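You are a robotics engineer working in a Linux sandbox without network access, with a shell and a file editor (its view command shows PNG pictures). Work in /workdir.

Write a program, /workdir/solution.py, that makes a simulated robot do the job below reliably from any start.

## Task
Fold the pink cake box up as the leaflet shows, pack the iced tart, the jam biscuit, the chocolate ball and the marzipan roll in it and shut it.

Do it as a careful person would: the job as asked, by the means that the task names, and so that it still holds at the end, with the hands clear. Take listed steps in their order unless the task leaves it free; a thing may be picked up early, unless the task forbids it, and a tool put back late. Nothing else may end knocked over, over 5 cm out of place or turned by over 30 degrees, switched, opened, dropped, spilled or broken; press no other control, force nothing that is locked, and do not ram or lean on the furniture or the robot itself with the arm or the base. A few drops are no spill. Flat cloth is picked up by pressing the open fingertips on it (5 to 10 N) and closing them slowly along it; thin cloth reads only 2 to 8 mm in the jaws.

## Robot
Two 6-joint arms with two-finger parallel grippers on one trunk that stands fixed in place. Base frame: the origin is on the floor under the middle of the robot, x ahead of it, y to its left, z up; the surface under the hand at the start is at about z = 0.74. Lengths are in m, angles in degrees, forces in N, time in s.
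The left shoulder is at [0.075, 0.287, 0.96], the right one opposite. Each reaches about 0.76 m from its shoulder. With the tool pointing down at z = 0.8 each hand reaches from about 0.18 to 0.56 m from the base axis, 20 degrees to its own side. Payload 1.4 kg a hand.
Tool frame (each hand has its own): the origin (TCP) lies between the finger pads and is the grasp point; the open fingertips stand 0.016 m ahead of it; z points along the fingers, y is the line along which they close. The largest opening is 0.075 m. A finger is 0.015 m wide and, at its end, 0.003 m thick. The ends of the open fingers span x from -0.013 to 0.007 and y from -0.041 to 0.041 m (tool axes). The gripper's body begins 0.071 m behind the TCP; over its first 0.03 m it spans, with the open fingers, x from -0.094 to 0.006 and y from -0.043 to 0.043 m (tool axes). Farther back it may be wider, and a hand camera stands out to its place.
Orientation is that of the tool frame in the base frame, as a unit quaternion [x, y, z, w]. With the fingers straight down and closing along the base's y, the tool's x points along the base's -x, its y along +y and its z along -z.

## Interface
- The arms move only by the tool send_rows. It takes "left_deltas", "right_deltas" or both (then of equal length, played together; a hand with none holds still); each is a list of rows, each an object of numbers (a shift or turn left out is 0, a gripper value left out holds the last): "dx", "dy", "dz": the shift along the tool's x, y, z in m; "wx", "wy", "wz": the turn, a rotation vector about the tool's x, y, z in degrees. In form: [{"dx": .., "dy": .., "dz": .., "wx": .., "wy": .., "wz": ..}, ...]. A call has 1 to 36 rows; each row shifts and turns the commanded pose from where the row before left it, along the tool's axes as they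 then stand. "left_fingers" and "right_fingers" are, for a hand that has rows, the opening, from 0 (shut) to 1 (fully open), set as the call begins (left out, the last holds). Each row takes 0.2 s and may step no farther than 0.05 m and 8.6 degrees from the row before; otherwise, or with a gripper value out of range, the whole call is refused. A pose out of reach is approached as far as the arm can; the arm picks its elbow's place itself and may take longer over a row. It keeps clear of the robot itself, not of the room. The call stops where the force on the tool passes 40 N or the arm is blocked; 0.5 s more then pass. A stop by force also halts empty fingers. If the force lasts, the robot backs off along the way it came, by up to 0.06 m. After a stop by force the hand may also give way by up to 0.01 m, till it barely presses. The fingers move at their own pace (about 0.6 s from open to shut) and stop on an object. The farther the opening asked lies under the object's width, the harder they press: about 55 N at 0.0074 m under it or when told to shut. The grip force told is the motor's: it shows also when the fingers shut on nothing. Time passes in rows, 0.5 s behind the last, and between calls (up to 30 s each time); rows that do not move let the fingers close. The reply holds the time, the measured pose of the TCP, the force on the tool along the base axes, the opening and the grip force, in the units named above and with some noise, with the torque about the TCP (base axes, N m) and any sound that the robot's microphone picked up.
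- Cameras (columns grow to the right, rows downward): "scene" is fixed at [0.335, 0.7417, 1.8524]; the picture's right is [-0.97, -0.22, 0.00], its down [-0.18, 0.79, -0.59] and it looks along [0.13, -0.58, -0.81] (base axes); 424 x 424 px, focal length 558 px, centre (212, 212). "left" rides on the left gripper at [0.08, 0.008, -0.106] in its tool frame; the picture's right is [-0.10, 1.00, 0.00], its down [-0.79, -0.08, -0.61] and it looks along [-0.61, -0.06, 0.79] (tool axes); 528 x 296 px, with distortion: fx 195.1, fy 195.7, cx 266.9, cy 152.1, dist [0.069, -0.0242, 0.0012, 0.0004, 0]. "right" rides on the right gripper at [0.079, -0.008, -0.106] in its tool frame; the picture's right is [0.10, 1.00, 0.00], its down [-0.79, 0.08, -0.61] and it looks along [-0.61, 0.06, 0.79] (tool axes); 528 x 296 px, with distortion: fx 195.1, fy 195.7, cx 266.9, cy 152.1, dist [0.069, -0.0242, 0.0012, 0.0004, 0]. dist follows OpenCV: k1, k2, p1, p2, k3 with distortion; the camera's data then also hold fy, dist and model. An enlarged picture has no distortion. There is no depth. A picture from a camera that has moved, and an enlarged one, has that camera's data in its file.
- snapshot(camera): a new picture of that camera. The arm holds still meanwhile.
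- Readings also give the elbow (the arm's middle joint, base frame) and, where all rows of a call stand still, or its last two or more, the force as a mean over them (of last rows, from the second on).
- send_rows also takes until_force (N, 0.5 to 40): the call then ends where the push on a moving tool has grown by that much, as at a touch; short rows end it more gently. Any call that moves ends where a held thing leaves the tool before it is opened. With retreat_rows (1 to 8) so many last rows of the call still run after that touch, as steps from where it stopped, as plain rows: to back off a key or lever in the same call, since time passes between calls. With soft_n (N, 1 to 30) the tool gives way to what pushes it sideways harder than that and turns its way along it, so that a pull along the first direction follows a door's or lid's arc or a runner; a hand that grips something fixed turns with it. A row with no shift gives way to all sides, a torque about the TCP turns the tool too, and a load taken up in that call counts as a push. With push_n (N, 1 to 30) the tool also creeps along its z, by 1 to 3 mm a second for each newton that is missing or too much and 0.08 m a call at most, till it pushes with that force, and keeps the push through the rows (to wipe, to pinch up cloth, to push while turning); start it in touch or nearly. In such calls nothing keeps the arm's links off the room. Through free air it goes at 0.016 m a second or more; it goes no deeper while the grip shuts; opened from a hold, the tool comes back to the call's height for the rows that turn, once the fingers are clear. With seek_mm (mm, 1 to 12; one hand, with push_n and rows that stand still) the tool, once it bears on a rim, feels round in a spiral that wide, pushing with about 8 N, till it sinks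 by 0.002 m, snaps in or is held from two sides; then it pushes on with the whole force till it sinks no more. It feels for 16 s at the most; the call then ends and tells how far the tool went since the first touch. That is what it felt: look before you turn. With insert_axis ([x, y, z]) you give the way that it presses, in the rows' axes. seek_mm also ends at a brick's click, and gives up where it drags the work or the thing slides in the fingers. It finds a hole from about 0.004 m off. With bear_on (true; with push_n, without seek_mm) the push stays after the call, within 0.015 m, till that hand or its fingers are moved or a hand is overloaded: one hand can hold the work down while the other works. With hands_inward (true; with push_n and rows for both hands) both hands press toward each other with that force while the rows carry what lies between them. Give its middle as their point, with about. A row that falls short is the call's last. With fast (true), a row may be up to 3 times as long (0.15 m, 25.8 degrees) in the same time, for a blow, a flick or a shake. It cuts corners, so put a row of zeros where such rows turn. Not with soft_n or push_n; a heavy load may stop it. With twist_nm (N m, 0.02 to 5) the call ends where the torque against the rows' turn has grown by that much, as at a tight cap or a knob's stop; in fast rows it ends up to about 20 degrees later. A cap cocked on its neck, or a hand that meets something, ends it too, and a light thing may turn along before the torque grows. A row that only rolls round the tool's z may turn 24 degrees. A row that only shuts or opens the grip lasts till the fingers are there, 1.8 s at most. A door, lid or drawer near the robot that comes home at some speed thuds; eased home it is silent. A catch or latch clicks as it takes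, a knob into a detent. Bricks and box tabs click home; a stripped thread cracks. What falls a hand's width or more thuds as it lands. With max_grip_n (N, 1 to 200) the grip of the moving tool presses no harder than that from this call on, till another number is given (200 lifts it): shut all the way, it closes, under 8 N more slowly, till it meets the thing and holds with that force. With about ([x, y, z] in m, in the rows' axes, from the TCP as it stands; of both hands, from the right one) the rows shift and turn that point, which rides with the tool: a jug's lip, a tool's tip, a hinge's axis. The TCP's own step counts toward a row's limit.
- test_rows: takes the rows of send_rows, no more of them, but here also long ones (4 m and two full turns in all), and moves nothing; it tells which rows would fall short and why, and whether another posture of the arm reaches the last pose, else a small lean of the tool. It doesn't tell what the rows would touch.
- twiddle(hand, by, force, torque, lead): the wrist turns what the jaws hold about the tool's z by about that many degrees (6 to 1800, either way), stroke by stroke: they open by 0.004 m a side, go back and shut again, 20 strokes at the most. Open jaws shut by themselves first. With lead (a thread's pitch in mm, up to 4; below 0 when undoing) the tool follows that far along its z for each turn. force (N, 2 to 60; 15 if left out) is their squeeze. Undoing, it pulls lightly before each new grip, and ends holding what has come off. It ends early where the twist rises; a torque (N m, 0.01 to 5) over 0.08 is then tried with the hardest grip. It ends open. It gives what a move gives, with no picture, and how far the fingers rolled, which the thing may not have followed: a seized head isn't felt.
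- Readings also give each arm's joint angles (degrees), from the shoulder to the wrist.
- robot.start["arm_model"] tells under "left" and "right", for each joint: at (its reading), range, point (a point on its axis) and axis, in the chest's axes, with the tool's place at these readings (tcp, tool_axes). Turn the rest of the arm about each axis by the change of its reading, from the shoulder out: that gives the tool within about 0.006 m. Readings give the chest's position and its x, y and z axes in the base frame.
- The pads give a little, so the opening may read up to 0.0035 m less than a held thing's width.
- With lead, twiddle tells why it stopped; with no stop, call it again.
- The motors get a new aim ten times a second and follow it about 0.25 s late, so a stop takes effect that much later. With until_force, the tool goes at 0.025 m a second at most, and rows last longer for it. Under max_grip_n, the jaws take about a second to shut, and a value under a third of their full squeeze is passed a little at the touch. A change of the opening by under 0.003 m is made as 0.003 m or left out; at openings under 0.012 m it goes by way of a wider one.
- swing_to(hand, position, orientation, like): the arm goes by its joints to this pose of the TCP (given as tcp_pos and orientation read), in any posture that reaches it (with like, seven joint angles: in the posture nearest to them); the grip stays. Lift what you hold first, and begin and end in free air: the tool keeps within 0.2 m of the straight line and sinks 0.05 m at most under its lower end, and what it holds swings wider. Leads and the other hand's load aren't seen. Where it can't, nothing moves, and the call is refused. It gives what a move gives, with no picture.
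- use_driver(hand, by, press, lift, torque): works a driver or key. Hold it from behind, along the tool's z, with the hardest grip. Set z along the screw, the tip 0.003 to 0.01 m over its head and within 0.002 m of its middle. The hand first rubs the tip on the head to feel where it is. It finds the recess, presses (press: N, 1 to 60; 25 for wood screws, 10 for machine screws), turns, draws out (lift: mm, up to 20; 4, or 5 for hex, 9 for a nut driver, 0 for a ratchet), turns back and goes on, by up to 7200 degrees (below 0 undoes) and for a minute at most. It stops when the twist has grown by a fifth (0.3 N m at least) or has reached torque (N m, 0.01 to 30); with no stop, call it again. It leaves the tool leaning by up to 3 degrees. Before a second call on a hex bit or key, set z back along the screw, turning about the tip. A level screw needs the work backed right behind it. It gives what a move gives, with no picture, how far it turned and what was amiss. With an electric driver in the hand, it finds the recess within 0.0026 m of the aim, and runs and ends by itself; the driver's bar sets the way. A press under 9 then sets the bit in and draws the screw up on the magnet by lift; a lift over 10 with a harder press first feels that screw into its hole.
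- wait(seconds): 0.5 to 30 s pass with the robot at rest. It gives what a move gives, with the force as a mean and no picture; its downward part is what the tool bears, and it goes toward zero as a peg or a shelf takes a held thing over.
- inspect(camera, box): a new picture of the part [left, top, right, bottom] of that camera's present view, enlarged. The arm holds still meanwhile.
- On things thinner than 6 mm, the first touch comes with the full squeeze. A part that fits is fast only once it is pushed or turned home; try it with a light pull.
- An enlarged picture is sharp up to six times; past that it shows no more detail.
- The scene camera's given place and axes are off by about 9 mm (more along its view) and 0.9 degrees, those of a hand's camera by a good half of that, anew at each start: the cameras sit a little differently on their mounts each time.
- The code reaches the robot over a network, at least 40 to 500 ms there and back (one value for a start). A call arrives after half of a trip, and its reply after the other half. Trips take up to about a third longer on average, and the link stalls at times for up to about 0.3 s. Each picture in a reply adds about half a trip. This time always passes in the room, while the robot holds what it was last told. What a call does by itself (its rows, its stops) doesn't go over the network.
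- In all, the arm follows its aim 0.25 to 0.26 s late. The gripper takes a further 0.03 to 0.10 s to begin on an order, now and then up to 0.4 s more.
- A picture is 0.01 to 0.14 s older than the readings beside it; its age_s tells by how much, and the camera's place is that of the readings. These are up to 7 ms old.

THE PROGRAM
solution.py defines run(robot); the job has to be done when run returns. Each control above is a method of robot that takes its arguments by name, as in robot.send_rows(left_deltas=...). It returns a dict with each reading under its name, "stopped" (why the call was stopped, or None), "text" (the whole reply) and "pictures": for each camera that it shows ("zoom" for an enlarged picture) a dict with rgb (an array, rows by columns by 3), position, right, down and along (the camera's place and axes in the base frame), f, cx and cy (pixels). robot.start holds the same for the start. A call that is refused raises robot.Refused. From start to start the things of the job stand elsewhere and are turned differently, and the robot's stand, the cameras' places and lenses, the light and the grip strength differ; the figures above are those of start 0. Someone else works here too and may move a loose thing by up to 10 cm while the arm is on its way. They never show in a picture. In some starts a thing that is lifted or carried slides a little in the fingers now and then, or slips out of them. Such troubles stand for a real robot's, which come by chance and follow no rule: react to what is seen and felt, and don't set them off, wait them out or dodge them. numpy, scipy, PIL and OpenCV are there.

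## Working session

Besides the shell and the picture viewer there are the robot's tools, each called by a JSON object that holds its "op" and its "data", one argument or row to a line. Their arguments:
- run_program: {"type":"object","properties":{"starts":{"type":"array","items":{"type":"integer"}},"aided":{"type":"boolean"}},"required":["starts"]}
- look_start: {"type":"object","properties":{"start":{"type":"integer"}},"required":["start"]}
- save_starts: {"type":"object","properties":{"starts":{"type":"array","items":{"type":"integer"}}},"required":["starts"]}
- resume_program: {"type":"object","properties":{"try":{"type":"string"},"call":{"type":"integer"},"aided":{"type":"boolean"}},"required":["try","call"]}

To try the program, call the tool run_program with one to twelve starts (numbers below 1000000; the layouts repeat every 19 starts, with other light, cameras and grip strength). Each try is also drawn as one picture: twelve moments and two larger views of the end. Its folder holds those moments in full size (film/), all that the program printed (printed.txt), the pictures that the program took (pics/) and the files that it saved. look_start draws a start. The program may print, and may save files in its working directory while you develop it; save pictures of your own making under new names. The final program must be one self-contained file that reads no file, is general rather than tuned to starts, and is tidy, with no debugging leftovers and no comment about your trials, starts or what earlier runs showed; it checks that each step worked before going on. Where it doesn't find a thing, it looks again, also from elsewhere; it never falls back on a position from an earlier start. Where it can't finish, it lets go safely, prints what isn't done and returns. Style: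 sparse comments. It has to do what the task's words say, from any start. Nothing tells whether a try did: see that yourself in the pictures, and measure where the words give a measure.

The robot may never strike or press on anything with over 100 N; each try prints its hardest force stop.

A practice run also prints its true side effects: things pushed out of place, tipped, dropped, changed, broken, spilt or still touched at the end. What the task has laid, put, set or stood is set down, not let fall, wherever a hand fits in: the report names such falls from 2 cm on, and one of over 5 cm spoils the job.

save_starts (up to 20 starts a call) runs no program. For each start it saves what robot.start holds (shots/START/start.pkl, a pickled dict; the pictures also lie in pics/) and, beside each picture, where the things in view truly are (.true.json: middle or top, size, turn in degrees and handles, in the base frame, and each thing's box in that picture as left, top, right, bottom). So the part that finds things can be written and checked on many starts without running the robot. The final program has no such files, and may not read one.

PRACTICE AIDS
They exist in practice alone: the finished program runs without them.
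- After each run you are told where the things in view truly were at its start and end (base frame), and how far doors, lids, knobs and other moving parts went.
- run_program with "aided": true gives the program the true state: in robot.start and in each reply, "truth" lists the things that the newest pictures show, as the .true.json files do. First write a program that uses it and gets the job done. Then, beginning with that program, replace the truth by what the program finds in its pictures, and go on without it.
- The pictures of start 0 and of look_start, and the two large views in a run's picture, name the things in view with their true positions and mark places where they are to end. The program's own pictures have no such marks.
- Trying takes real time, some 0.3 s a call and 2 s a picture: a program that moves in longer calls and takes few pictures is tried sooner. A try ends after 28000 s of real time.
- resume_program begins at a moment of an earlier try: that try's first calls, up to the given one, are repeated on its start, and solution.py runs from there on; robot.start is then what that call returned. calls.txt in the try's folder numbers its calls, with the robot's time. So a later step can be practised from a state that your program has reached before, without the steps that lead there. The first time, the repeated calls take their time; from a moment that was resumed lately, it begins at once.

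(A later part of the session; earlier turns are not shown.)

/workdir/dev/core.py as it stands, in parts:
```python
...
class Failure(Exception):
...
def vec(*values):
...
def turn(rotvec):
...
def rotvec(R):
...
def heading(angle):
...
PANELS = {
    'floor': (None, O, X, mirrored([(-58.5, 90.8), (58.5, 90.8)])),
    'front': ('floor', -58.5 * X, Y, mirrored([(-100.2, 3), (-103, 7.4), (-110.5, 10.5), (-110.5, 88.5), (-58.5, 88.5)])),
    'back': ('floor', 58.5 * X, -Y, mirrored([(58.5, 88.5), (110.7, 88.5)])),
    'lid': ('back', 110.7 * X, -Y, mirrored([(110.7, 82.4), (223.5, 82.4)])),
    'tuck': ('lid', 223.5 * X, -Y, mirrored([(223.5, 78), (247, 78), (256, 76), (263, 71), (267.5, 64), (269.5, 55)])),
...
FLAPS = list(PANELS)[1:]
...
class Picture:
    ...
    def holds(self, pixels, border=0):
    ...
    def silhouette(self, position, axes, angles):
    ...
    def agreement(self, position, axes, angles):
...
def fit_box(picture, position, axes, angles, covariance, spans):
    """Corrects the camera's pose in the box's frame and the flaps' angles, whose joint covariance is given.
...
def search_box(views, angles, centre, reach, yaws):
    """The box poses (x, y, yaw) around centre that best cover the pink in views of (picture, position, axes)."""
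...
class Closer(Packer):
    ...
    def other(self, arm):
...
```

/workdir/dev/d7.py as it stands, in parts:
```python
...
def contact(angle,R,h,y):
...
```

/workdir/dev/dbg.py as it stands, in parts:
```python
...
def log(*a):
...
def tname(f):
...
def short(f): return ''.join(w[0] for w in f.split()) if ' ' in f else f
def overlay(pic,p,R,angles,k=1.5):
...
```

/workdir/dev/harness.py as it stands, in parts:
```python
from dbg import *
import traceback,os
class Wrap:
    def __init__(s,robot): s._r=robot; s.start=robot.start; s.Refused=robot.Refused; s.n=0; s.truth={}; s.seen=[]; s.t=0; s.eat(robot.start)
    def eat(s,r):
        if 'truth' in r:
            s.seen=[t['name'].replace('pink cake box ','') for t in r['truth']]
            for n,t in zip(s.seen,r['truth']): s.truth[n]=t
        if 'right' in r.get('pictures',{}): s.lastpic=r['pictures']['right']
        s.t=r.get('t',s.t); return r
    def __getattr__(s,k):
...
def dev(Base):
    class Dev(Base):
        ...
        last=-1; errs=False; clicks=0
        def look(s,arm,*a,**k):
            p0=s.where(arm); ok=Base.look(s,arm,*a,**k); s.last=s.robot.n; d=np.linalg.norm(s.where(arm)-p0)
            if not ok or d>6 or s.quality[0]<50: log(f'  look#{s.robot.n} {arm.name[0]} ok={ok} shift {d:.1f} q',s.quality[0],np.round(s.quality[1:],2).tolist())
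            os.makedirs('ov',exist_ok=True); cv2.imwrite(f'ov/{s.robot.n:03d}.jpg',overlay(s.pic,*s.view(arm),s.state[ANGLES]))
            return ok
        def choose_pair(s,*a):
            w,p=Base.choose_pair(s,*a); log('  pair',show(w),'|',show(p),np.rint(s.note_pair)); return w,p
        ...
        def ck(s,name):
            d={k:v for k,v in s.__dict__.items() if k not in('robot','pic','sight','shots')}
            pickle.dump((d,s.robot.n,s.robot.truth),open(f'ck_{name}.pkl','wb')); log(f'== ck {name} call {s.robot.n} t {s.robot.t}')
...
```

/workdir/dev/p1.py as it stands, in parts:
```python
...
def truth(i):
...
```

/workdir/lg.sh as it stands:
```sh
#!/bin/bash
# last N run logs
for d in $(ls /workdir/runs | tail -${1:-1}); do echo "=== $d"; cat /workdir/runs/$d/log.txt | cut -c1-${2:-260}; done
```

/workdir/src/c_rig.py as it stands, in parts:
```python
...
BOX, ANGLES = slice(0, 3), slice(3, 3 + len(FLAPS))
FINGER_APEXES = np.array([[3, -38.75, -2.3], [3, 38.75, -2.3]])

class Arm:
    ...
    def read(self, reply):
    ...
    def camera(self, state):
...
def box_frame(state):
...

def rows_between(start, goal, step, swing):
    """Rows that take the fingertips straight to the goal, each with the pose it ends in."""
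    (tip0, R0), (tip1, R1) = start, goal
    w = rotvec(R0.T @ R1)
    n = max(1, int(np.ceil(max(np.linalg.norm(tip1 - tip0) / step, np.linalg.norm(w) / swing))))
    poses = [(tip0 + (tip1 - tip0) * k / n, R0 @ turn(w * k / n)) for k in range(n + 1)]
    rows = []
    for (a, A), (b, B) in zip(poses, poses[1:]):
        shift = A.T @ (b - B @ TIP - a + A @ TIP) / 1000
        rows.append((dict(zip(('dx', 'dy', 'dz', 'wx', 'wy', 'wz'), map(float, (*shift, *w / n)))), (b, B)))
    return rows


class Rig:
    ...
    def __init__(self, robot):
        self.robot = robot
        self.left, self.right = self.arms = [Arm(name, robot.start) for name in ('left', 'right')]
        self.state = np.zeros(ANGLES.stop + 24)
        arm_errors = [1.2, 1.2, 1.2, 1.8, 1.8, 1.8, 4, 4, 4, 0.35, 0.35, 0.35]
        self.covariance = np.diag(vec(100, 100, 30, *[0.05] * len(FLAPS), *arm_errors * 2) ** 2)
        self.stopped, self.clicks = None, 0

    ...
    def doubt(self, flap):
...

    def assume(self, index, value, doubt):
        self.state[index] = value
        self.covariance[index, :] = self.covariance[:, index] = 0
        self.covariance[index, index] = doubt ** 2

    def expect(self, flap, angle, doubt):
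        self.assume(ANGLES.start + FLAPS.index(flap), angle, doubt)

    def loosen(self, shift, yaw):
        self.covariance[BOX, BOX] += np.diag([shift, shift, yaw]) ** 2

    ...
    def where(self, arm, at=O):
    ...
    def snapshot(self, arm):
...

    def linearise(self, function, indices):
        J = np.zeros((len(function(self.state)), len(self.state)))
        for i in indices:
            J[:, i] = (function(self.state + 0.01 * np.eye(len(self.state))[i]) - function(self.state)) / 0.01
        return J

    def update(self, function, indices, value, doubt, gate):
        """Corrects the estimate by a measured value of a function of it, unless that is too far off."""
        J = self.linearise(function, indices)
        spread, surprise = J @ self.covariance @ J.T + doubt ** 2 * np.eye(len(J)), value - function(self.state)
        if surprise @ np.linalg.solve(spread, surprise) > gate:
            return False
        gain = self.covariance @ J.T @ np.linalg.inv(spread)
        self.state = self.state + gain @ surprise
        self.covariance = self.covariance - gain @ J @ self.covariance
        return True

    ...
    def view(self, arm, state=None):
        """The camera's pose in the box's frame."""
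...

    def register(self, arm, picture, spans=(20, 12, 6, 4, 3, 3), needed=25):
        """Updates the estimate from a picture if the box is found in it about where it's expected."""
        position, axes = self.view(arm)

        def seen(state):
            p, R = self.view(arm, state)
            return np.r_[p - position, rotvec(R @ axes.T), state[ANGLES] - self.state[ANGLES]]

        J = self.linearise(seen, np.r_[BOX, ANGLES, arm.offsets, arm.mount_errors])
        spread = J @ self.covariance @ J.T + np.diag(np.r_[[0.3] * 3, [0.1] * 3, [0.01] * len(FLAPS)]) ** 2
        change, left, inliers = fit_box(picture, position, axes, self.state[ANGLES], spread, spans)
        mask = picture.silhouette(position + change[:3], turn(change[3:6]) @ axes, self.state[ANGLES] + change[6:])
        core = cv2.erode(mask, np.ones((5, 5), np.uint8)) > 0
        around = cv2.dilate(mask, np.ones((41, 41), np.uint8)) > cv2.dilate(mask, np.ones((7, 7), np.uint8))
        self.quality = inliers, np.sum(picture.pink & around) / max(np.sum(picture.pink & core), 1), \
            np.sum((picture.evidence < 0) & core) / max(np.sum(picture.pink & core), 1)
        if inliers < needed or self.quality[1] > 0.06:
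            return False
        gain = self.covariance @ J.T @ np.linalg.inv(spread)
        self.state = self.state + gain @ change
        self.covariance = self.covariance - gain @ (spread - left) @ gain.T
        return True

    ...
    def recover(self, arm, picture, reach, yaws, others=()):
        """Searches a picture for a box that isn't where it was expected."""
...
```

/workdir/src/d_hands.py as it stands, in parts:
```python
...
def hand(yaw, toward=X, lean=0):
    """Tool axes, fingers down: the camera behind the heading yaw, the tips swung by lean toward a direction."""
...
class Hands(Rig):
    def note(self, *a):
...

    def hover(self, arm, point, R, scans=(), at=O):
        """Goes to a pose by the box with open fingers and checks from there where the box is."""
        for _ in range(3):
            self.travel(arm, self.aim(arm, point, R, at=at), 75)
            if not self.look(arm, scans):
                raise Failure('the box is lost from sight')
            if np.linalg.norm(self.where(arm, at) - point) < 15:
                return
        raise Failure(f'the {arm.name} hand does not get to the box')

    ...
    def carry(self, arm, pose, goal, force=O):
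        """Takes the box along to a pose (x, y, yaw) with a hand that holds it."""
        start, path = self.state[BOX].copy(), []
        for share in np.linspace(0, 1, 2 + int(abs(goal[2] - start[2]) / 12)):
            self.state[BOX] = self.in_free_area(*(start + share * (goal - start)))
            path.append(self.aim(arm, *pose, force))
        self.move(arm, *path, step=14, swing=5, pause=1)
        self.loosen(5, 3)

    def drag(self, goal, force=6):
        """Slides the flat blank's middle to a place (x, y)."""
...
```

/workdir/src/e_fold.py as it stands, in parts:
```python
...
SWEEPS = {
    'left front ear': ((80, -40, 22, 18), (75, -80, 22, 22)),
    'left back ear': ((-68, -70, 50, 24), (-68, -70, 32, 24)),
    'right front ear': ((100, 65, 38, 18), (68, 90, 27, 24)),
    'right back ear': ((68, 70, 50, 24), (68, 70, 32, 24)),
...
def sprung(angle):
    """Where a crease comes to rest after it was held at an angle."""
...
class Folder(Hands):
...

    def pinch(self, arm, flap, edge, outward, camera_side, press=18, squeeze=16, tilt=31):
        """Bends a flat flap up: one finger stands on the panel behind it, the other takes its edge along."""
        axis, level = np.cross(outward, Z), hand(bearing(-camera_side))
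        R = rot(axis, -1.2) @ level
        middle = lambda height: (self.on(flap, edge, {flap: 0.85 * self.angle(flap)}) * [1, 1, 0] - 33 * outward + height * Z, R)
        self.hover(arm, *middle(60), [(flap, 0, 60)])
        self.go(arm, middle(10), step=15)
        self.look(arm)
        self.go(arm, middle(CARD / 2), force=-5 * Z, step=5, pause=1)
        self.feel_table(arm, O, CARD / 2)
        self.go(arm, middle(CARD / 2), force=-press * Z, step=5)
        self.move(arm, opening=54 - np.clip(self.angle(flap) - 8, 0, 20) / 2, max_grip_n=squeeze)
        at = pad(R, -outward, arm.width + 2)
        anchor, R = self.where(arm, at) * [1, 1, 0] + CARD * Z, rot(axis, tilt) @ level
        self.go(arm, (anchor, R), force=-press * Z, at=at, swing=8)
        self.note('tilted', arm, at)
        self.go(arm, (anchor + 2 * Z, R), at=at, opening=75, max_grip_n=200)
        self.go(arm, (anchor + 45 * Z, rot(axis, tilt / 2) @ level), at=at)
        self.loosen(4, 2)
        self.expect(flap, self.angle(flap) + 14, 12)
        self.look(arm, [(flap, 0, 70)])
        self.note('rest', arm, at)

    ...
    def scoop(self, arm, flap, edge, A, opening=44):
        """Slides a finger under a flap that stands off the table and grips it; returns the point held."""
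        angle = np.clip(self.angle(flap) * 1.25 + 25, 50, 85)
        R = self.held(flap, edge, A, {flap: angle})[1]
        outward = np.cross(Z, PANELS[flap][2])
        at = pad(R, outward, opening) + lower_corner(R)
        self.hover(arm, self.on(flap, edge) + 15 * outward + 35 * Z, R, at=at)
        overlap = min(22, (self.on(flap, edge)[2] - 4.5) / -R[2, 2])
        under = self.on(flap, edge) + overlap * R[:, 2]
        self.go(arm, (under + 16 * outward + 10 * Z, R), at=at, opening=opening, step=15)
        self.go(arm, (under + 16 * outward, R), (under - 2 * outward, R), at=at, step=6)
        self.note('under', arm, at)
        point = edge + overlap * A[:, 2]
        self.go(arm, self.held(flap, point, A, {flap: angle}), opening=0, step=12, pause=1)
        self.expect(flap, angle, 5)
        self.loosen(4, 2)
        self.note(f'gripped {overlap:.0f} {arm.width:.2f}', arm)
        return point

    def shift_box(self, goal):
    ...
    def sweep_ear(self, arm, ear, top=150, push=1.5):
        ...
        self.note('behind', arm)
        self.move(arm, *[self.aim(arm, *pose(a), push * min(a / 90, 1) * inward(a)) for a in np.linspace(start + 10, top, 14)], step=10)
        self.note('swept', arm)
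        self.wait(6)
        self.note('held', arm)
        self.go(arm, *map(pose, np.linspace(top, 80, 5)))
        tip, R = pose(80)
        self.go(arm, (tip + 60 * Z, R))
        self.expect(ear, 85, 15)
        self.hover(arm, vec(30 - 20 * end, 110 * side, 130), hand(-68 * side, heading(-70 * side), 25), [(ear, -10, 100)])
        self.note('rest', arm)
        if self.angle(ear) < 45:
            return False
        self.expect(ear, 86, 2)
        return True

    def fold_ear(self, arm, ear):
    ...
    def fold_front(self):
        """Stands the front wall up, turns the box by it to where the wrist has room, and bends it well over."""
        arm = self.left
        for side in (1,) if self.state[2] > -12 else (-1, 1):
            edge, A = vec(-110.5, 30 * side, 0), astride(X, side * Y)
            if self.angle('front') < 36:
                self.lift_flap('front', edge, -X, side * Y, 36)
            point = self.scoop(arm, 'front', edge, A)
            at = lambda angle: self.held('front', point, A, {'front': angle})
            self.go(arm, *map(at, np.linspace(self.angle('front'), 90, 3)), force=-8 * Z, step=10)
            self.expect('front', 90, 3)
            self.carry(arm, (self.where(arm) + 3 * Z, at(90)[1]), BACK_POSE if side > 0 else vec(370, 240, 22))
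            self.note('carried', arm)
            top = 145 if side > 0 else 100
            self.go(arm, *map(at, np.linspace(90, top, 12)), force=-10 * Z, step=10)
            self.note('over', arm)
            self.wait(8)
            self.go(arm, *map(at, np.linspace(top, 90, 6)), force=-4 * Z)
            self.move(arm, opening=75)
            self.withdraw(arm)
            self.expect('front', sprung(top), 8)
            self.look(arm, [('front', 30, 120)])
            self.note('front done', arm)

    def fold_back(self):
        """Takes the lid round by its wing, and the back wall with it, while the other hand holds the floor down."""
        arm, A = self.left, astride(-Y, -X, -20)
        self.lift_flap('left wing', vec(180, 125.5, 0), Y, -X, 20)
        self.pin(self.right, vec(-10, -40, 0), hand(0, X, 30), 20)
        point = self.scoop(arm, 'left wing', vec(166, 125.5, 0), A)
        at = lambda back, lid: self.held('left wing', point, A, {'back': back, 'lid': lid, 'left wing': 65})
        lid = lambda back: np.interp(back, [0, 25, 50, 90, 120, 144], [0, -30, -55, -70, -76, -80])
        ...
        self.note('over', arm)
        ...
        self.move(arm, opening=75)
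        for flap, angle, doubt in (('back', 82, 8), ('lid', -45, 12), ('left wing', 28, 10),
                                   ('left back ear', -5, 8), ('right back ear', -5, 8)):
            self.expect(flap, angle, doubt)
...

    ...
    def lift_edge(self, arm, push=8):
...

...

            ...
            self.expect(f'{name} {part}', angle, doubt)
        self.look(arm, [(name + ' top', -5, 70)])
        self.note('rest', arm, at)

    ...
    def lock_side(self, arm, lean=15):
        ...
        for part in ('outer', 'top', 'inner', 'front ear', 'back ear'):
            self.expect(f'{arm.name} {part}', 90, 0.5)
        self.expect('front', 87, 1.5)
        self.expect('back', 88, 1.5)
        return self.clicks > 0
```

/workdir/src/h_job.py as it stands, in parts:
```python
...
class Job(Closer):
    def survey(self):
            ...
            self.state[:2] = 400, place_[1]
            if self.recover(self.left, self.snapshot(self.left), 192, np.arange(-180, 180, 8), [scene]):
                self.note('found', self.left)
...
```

```bash
cd /workdir; ./lg.sh 2 150 | grep -v "^ *\(File\|try\|~\|raise\|self\)" | grep -v "touch\|held" 
```

```text
=== 062_start0
5 3s found l [-54.5  40.5 213.2] f [0. 0. 0.] w75 |  | [407 150   6]  [405 146   5]
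17 22s found l [-16.6 -28.7 212.6] f [-0.  0. -0.] w74 |  | [365 215   2]  [361 212   1]
== ck find_blank call 17 t 22.1
26 42s tilted l [-40.4  27.2  -2.4] f [ -1.7  -0.3 -16.4] w55 | front=14(-0) | [366 214   2]  [361 211   2]
29 45s rest l [-41.6  28.7  47. ] f [ 0.  0. -0.] w75 | front=14(16) | [366 214   2]  [361 211   2]
38 60s tilted l [-37.8  24.9  -2.7] f [ -1.4   0.2 -16.2] w50 | front=43(17) | [378 213   3]  [360 211   2]
41 63s rest l [-44.4  28.6  47.7] f [ 0.  0. -0.] w75 | front=24(48) | [378 213   3]  [363 212   3]
46 69s under l [-93.6  30.3  11.7] f [ 0.1 -0.3  0.6] w44 | front=24(41) | [383 214   2]  [362 211   3]
48 70s gripped 22 0.00 l [-59.4  29.5  31.4] f [ 0.2  0.1 -0.9] w0 | front=24(85) | [395 214   2]  [362 211   3]
51 78s carried l [-67.6  26.8  22.9] f [-0.1 -0.1 -0.1] w0 | front=23(90) | [395 214   2]  [403 174  75]
53 81s over l [-28.4  34.9   2.5] f [ 0.4 -0.7 -6.8] w0 | front=23(90) | [396 215   2]  [403 174  75]
  look#58 l ok=False shift 1.3 q 23 [0.1, 0.04]
58 96s front done l [-57.2  28.  107. ] f [-0. -0.  0.] w75 | front=23(30) | [396 215   2]  [403 174  75]
== ck fold_front call 58 t 96.5
  look#60 l ok=False shift 0.8 q 23 [0.11, 0.09]
^^^^^^^^^^^^^^^^^^^^^^^^^^^^^^^^^^^^
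core.Failure: the box is lost from sight

=== 062_start13
5 4s found l [ 15.4 -32.3 213. ] f [0. 0. 0.] w75 |  | [364 221 -51]  [359 224 -51]
17 23s found l [ 27.3 -79.4 217.4] f [0. 0. 0.] w75 |  | [394 255 -53]  [387 259 -53]
29 42s found l [  36.3 -102.4  212.6] f [0. 0. 0.] w75 |  | [413 277 -54]  [399 283 -54]
== ck find_blank call 29 t 42.1
38 62s tilted l [-44.2 -28.8   0.7] f [ -1.9   0.4 -17.1] w56 | front=2(-1) | [411 279 -54]  [400 279 -55]
41 65s rest l [-42.5 -29.   46.7] f [ 0.  0. -0.] w74 | front=2(5) | [411 279 -54]  [397 283 -55]
50 80s tilted l [-48.7 -29.2   1. ] f [ -1.5   0.4 -17. ] w56 | front=39(1) | [410 280 -54]  [399 282 -55]
53 83s rest l [-46.8 -29.8  46.6] f [ 0.  0. -0.] w75 | front=14(16) | [411 279 -54]  [397 284 -55]
62 98s tilted l [-53.7 -29.7   1.6] f [ -1.6   0.5 -17.4] w51 | front=50(15) | [409 282 -54]  [398 283 -55]
65 100s rest l [-52.5 -31.2  46.8] f [0. 0. 0.] w75 | front=21(22) | [410 281 -54]  [396 286 -55]
74 114s tilted l [-52.4 -28.7   1.5] f [ -1.3   0.4 -17.3] w47 | front=58(22) | [410 282 -54]  [397 286 -55]
77 117s rest l [-52.1 -28.7  47.9] f [0. 0. 0.] w75 | front=26(27) | [410 281 -54]  [396 287 -55]
86 129s tilted l [-46.3 -30.1   1.3] f [ -1.4   0.5 -17.9] w44 | front=76(27) | [409 284 -55]  [398 287 -54]
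89 132s rest l [-46.1 -30.3  49.4] f [ 0.  0. -0.] w75 | front=37(37) | [409 282 -54]  [396 289 -54]
94 139s under l [-90.8 -31.2   9.1] f [-0.6  0.2  1.2] w44 | front=37(36) | [409 282 -54]  [397 288 -54]
96 141s gripped 22 1.40 l [-63.4 -29.7  31.2] f [-1.1  0.2 -0.7] w1 | front=67(71) | [412 279 -54] tilt2 [397 288 -54]
99 149s carried l [-64.9 -31.7  32.9] f [-0.3  0.4 -0.1] w1 |  | [371 223  11] tilt2 [356 240  22]
101 153s over l [-58.  -28.3  28.3] f [-0.  -0.5 -7.5] w1 | front=99(90) | [370 226  13]  [356 240  22]
106 167s front done l [-74.9 -26.8 110.9] f [-0.  0.  0.] w75 | front=58(55) | [376 229  12]  [366 231  11]
111 177s under l [-82.7  29.3  22.4] f [ 0.1  0.1 -0.7] w44 | front=58(56) | [377 229  11]  [365 231  12]
113 179s gripped 22 1.70 l [-53.6  27.   35.9] f [ 0.1  0.5 -3.8] w2 | front=81(85) | [385 228  11] tilt2 [365 231  12]
116 186s carried l [-55.8  27.3  34.9] f [-0.3  0.3 -0. ] w2 |  | [414 174  75] tilt1 [403 174  75]
118 190s over l [-30.1  27.6  17.3] f [ -1.4  -0.1 -10.1] w2 | front=144(90) lfe=-6(0) rfe=-6(0) | [414 174  75]  [403 174  75]
123 206s front done l [-51.   24.9 117.2] f [0. 0. 0.] w75 | front=86(92) | [413 173  75]  [400 171  76]
== ck fold_front call 123 t 205.9
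  look#125 l ok=True shift 6.4 q 124 [0.01, 0.0]
132 223s tilted l [181.3  58.3  -0.9] f [ -0.    1.3 -17.5] w55 | front=86(92) lw=20(17) | [413 173  74]  [394 176  75]
135 226s rest l [178.4  60.4  46.2] f [ 0. -0. -0.] w75 | front=86(92) lw=18(27) | [413 171  74]  [393 176  75]
  look#137 r ok=True shift 15.6 q 307 [0.01, 0.0]
148 246s under l [160.8 112.6   3.9] f [-0.5 -0.9 -0.8] w44 | front=86(92) lw=23(23) | [413 171  74]  [400 182  76]
150 248s gripped 17 1.00 l [156.4  97.2  23.2] f [1.  1.3 0.7] w1 | front=86(92) back=3(0) lid=-3(0) lw=56(56) | [413 171  75]  [400 182  76]
153 257s over l [ 8.9 96.7 83.7] f [-1.4 -1.9 -6.4] w1 | front=86(92) back=138(0) lid=-71(0) lw=61(56) | [408 168  78]  [400 182  76]
  look#160 l ok=True shift 10.4 q 98 [0.01, 0.0]
160 277s back done l [ 67.2 101.7 143.5] f [ 0.  0. -0.] w75 | front=86(92) back=74(75) lid=-34(-34) lw=35(36) | [408 168  78]  [400 180  80]
== ck fold_back call 162 t 284.4
  look#164 l ok=True shift 8.0 q 189 [0.02, 0.01]
183 324s behind l [-74.1 125.6  19.8] f [-0.5  1.1  1.5] w0 | front=86(93) back=70(67) rbe=-1(-7) | [383 215   0]  [372 225   3]
185 329s swept l [-36.3  52.2  21.8] f [-0.2  0.4  0.9] w0 | front=78(93) back=70(67) lfe=152(0) rbe=-1(-7) | [383 215   0]  [372 225   3]
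191 345s rest l [ 49.1 104.  128.7] f [ 0. -0.  0.] w75 | front=78(93) back=70(67) lw=35(35) rbe=-1(-6) | [383 215   0]  [372 225   3]
196 352s behind l [ 83.7 126.5  16.8] f [0.3 0.1 0.1] w0 | back=70(67) lw=35(35) rbe=-1(-5) | [383 215   0]  [372 225   2]
198 356s swept l [48.8 54.7 38.8] f [ 0.7 -0.5 -1. ] w0 | front=78(93) back=62(67) lfe=90(86) lbe=147(-2) lw=35(35) rbe=-1(-5) | [383 215   0]  [372 2
204 368s rest l [  8.8 105.7 130.3] f [0. 0. 0.] w75 | front=78(93) back=62(67) lfe=90(86) lbe=87(50) lw=35(34) rbe=-1(-5) | [383 215   0]  [372 225  
217 392s behind r [ -71.6 -126.9   19.9] f [ 0.  -0.2  0.7] w0 | front=78(93) back=62(67) lfe=90(86) lbe=87(86) | [383 215   0]  [373 227   3]
219 396s swept r [-33.  -52.2  25.3] f [-0.3  0.5 -0.6] w0 | front=84(93) back=62(67) lfe=90(86) lbe=87(86) rfe=140(0) rbe=-1(-5) | [383 215   0]  [37
  look#225 r ok=True shift 22.4 q 28 [0.4, 0.4]
  look#227 r ok=True shift 2.9 q 49 [0.05, 0.06]
227 412s rest r [  51.  -109.   131.4] f [-0.  0. -0.] w75 | front=80(93) back=62(67) lfe=90(86) lbe=87(86) rfe=83(25) rbe=-1(-5) | [383 215   0]  [36
232 419s behind r [ -54.5 -129.7   18.6] f [-0.3 -0.4  1. ] w0 | front=80(93) back=62(67) lfe=90(86) lbe=87(85) rfe=83(27) | [383 215   0]  [363 220  
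234 423s swept r [-33.5 -53.2  22.7] f [-0.4 -0.5  0.7] w0 | front=79(93) back=62(67) lfe=90(86) lbe=87(85) rfe=145(27) | [383 215   0]  [363 220  -1]
  look#240 r ok=True shift 2.0 q 49 [0.05, 0.06]
240 436s rest r [  50.  -109.4  128.9] f [ 0.  0. -0.] w75 | front=79(93) back=62(66) lfe=90(86) lbe=87(85) rfe=86(88) rbe=-1(-5) | [383 215   0]  [36
  look#242 r ok=False shift 0.6 q 88 [0.07, 0.04]
ge(3)):
    if not any(self.sweep_ear(arm, ear) for _ in range(3)):
core.Failure: the box is lost from sight
```

```bash
cd /workdir; ls runs/062_start0/ov | tr '\n' ' '; python3 mont.py m.png 2 1 runs/062_start0/ov/{040,041}.jpg runs/062_start13/ov/{123,225,227,242}.jpg 2>&1 | tail -1
```

```text
007.jpg 019.jpg 021.jpg 029.jpg 031.jpg 033.jpg 041.jpg 043.jpg 058.jpg 060.jpg 061z.jpg 
```

```bash
cd /workdir; python3 mont.py m.png 2 0.9 runs/062_start0/ov/{041,043}.jpg runs/062_start13/ov/{123,225,227,242}.jpg 2>&1 | tail -1
```

```text
(no output)
```

View /workdir/m.png

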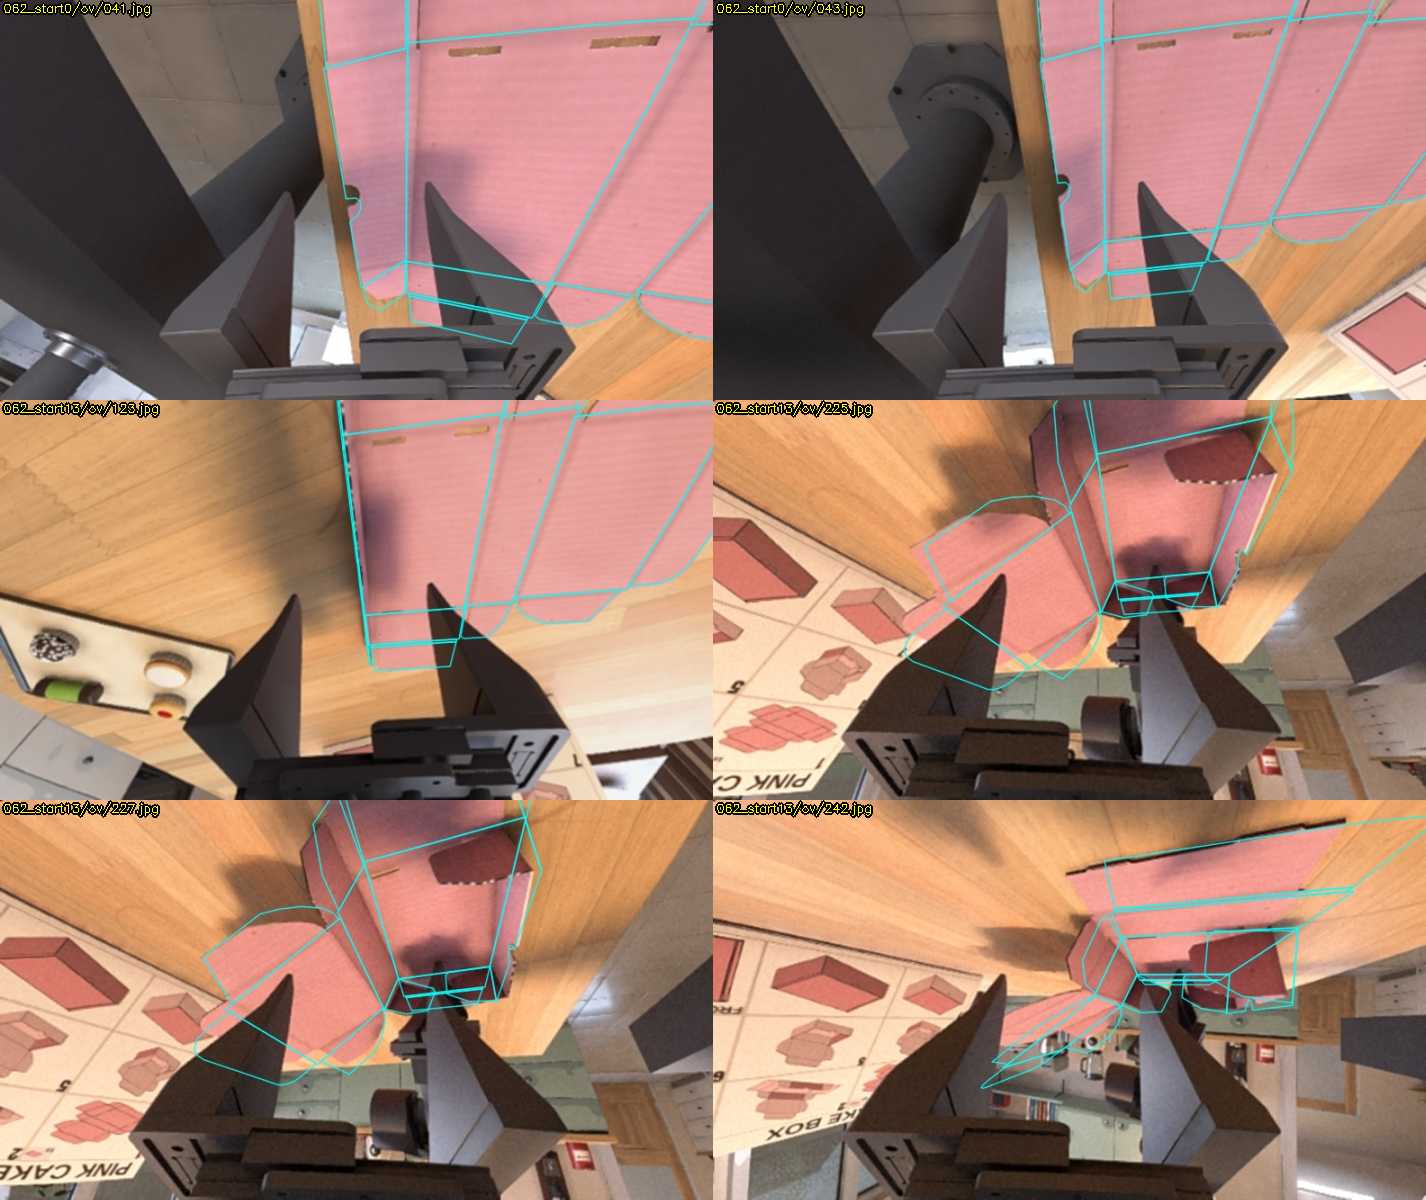

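```bash
cd /workdir; cp -r src bak/src_062; python3 - <<'EOF'
p='src/c_rig.py'; s=open(p).read()
a=s.index('    def register(')
s=s[:a]+'''    def fit(self, arm, picture, state, covariance, spans=(20, 12, 6, 4, 3, 3)):
        """Corrects an estimate by a picture and rates the result."""
        position, axes = self.view(arm, state)

        def seen(other):
            p, R = self.view(arm, other)
            return np.r_[p - position, rotvec(R @ axes.T), other[ANGLES] - state[ANGLES]]

        J = linearise(seen, state, np.r_[BOX, ANGLES, arm.offsets, arm.mount_errors])
        spread = J @ covariance @ J.T + np.diag(np.r_[[0.3] * 3, [0.1] * 3, [0.01] * len(FLAPS)]) ** 2
        change, left, inliers = fit_box(picture, position, axes, state[ANGLES], spread, spans)
        mask = picture.silhouette(position + change[:3], turn(change[3:6]) @ axes, state[ANGLES] + change[6:])
        core = cv2.erode(mask, np.ones((5, 5), np.uint8)) > 0
        around = cv2.dilate(mask, np.ones((41, 41), np.uint8)) > cv2.dilate(mask, np.ones((7, 7), np.uint8))
        pink = max(np.sum(picture.pink & core), 1)
        spill, bare = np.sum(picture.pink & around) / pink, np.sum((picture.evidence < 0) & core) / pink
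        surprise = change @ np.linalg.solve(spread, change)
        gain = covariance @ J.T @ np.linalg.inv(spread)
        return Fit(inliers + np.sum(picture.evidence * mask, dtype=int) / 25 - surprise / 2, inliers, spill, bare, surprise,
                   state + gain @ change, covariance - gain @ (spread - left) @ gain.T)

    def search(self, arm, picture, reach, yaws, scene=None):
        """Fits for a box that may lie anywhere around, its free flaps in doubt."""
        views = [(picture, *arm.camera(self.state))] + ([(scene, scene.position, scene.axes)] if scene else [])
        fits = []
        for pose in search_box(views, self.state[ANGLES], self.state[BOX], reach, yaws):
            state, covariance = self.state.copy(), self.covariance + np.diag(self.play(6)) ** 2
            for i in range(3):
                assume(state, covariance, i, pose[i], (20, 20, 8)[i])
            fit = self.fit(arm, picture, state, covariance, (30, 20, 12, 6, 4, 3, 3))
            o, B = box_frame(fit.state)
            extra = scene.agreement(B.T @ (scene.position - o), B.T @ scene.axes, fit.state[ANGLES]) / 25 if scene else 0
            fits.append(fit._replace(score=fit.score + extra - 15))
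        return fits

    def play(self, degrees):
        """A doubt for each entry of the state that is the angle of a bent flap which nothing holds."""
        doubts = np.zeros(len(self.state))
        doubts[ANGLES] = [degrees * (abs(self.angle(flap)) > 4 and flap not in self.fixed) for flap in FLAPS]
        return doubts

    def adopt(self, fits):
        self.best = best = max(fits, key=lambda fit: fit.score)
        if best.inliers < 25 or best.spill > 0.06:
            return False
        self.state, self.covariance = best.state, best.covariance
        return True

    def look(self, arm, flap=None, angles=(None,), doubt=5):
        """Updates the estimate from a new picture, trying each of several angles for a flap."""
        return self.judge(arm, self.snapshot(arm), flap, angles, doubt)

    def judge(self, arm, picture, flap, angles, doubt):
        self.covariance += np.diag(self.play(1)) ** 2
        fits = []
        for angle in angles:
            state, covariance = self.state.copy(), self.covariance.copy()
            if flap:
                assume(state, covariance, ANGLES.start + FLAPS.index(flap), angle, doubt)
            fits.append(self.fit(arm, picture, state, covariance))
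        best = max(fits, key=lambda fit: fit.score)
        if best.inliers < 45 or best.spill > 0.015 or best.surprise > 30:
            fits += self.search(arm, picture, 132, self.state[2] + np.arange(-48, 49, 6))
        return self.adopt(fits)
'''
a=s.index('    def assume('); b=s.index('    def loosen(')
s=s[:a]+'''    def expect(self, flap, angle, doubt):
        assume(self.state, self.covariance, ANGLES.start + FLAPS.index(flap), angle, doubt)

'''+s[b:]
a=s.index('    def linearise('); b=s.index('    def update(')
s=s[:a]+s[b:]
s=s.replace("J = self.linearise(function, indices)","J = linearise(function, self.state, indices)")
s=s.replace('''def rows_between(''','''def assume(state, covariance, index, value, doubt):
    state[index] = value
    covariance[index, :] = covariance[:, index] = 0
    covariance[index, index] = doubt ** 2


def linearise(function, state, indices):
    value = function(state)
    J = np.zeros((len(value), len(state)))
    for i in indices:
        J[:, i] = (function(state + 0.01 * np.eye(len(state))[i]) - value) / 0.01
    return J


def rows_between(''')
s=s.replace('''FINGER_APEXES =''','''Fit = namedtuple('Fit', 'score inliers spill bare surprise state covariance')
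FINGER_APEXES =''')
s=s.replace("self.stopped, self.clicks = None, 0","self.stopped, self.clicks, self.fixed = None, 0, set()")
open(p,'w').write(s)

p='src/d_hands.py'; s=open(p).read()
s=s.replace("def hover(self, arm, point, R, scans=(), at=O):","def hover(self, arm, point, R, *guesses, at=O):").replace("self.look(arm, scans)","self.look(arm, *guesses)")
open(p,'w').write(s)

p='src/e_fold.py'; s=open(p).read()
s=s.replace("self.hover(arm, *middle(60), [(flap, 0, 60)])","self.hover(arm, *middle(60))")
s=s.replace('''        self.loosen(4, 2)
        self.expect(flap, self.angle(flap) + 14, 12)
        self.look(arm, [(flap, 0, 70)])
''','''        self.loosen(9, 2)
        self.hover(arm, *middle(135), flap, self.angle(flap) + vec(3, 12), 4)
''')
s=s.replace('''        self.expect(ear, 85, 15)
        self.hover(arm, vec(30 - 20 * end, 110 * side, 130), hand(-68 * side, heading(-70 * side), 25), [(ear, -10, 100)])
        self.note('rest', arm)
        if self.angle(ear) < 45:
            return False
        self.expect(ear, 86, 2)
        return True
''','''        wall = PANELS[ear][0]
        self.expect(wall, self.angle(wall) - 4, 4)
        self.loosen(2, 1)
        self.hover(arm, vec(30 - 20 * end, 110 * side, 130), hand(-68 * side, heading(-70 * side), 25), ear, (86, 3), 3)
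        self.note('rest', arm)
        return self.angle(ear) > 45
''')
s=s.replace('''            self.expect('front', sprung(top), 8)
            self.look(arm, [('front', 30, 120)])
''','''            self.expect('front', sprung(top), 2)
            self.look(arm)
''')
s=s.replace("self.look(arm, [(name + ' top', -5, 70)])","self.look(arm, name + ' top', (35, 15, 0), 7)")
s=s.replace('''            self.expect(f'{arm.name} {part}', 90, 0.5)
''','''            self.expect(f'{arm.name} {part}', 90, 0.5)
            self.fixed.add(f'{arm.name} {part}')
''')
s=s.replace("('back', 82, 8), ('lid', -45, 12), ('left wing', 28, 10),","('back', 76, 5), ('lid', -37, 6), ('left wing', 35, 4),").replace("('left back ear', -5, 8), ('right back ear', -5, 8)","('left back ear', -3, 4), ('right back ear', -3, 4)")
s=s.replace('''        self.loosen(5, 3)
        self.look(arm)
        self.note('back done', arm)''','''        self.loosen(7, 3)
        self.look(arm)
        self.note('back done', arm)''')
s=s.replace("((80, -40, 22, 18), (75, -80, 22, 22))","((80, -40, 22, 18), (75, -125, 22, 19))").replace("((100, 65, 38, 18), (68, 90, 27, 24))","((100, 65, 38, 18), (55, 110, 30, 20))")
s=s.replace('''        self.note(f'gripped {overlap:.0f} {arm.width:.2f}', arm)
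''','''        self.note(f'gripped {overlap:.0f} {arm.width:.2f}', arm)
        self.check_grip(arm, flap)
''')
s=s.replace('''    def pinch(self''','''    def check_grip(self, arm, flap):
        if not 0.4 < arm.width < 8:
            raise Failure(f'the {flap} is not in the fingers')

    def pinch(self''')
open(p,'w').write(s)

p='src/h_job.py'; s=open(p).read()
s=s.replace("if self.recover(self.left, self.snapshot(self.left), 192, np.arange(-180, 180, 8), [scene]):","if self.adopt(self.search(self.left, self.snapshot(self.left), 192, np.arange(-180, 180, 8), scene)):")
open(p,'w').write(s)

p='dev/harness.py'; s=open(p).read()
a=s.index("        def look(s,arm"); b=s.index("        def choose_pair")
s=s[:a]+'''        def judge(s,arm,pic,*a):
            p0=s.where(arm); before=copy.deepcopy({k:v for k,v in s.__dict__.items() if k in('state','covariance','left','right','arms','fixed')})
            t0=time.process_time(); ok=Base.judge(s,arm,pic,*a); r=s.robot; s.last=r.n; d=np.linalg.norm(s.where(arm)-p0); b=s.best
            T={f:r.truth[tname(f)]['now'] for f in FLAPS if tname(f) in r.seen}
            off=[f"{short(f)}={T[f]:.0f}({s.angle(f):.0f})" for f in T if abs(T[f]-s.angle(f))>7]
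            if not ok or d>10 or b.inliers<45 or b.spill>0.015 or b.surprise>30 or off: log(f'  look#{r.n} {arm.name[0]} ok={ok} shift {d:.0f} n{b.inliers} sp{b.spill:.3f} bare{b.bare:.2f} su{b.surprise:.0f} {time.process_time()-t0:.1f}s',*off)
            os.makedirs('ov',exist_ok=True); cv2.imwrite(f'ov/{r.n:03d}.jpg',overlay(pic,*s.view(arm,b.state),b.state[ANGLES]))
            pickle.dump((before,arm.name,r.lastpics[arm.name],a,T),open(f'ov/{r.n:03d}.pkl','wb'))
            return ok
'''+s[b:]
s=s.replace("import traceback,os","import traceback,os,copy").replace("s.t=0; s.eat","s.t=0; s.lastpics={}; s.eat").replace("        s.t=r.get('t'","        s.lastpics.update(r.get('pictures',{}))\n        s.t=r.get('t'")
s=s.replace("if k not in('robot','pic','sight','shots')","if k not in('robot','pic','sight','shots','best')")
open(p,'w').write(s)
EOF
python3 dev/build.py; cd dev; sed -i 's/for P in .*/for P in [(370,230,2)]:/' d8.py; python3 d8.py | head -5; python3 - <<'EOF'
exec(open('d7.py').read().split('pinR=')[0])
for yaw,to,lean in [(75,-125,22),(75,-80,22),(-55,-110,30),(-68,-90,27),(-50,-125,30),(-40,-125,30)]: print(yaw,to,lean,[contact(a,hand(yaw,heading(to),lean),20,130) for a in(90,120,150)])
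EOF
```

```text
75 -125 22 ['b-8 z22 r42', 'b-7 z24 r40', 'b-6 z24 r44']
75 -80 22 ['b-7 z24 r42', 'b-7 z24 r40', 'b-8 z48 r30']
-55 -110 30 ['b-14 z35 r53', 'b-6 z32 r54', 'b-4 z20 r34']
-68 -90 27 ['b-16 z39 r46', 'b-10 z36 r51', 'b-4 z34 r54']
-50 -125 30 ['b-14 z32 r54', 'b-6 z27 r54', 'b-4 z22 r34']
-40 -125 30 ['b-11 z28 r54', 'b-4 z22 r48', 'b-4 z22 r36']Traceback (most recent call last):
  File "/workdir/dev/d8.py", line 6, in <module>
    g.fold_ears(); o=g.out; print(P)
    ~~~~~~~~~~~^^
  File "/workdir/dev/core.py", line 957, in fold_ears
    self.fold_ear(left, ear)
    ~~~~~~~~~~~~~^^^^^^^^^^^
  File "/workdir/dev/core.py", line 899, in fold_ear
    raise Failure(f'the {ear} does not fold in')
core.Failure: the left front ear does not fold in
```

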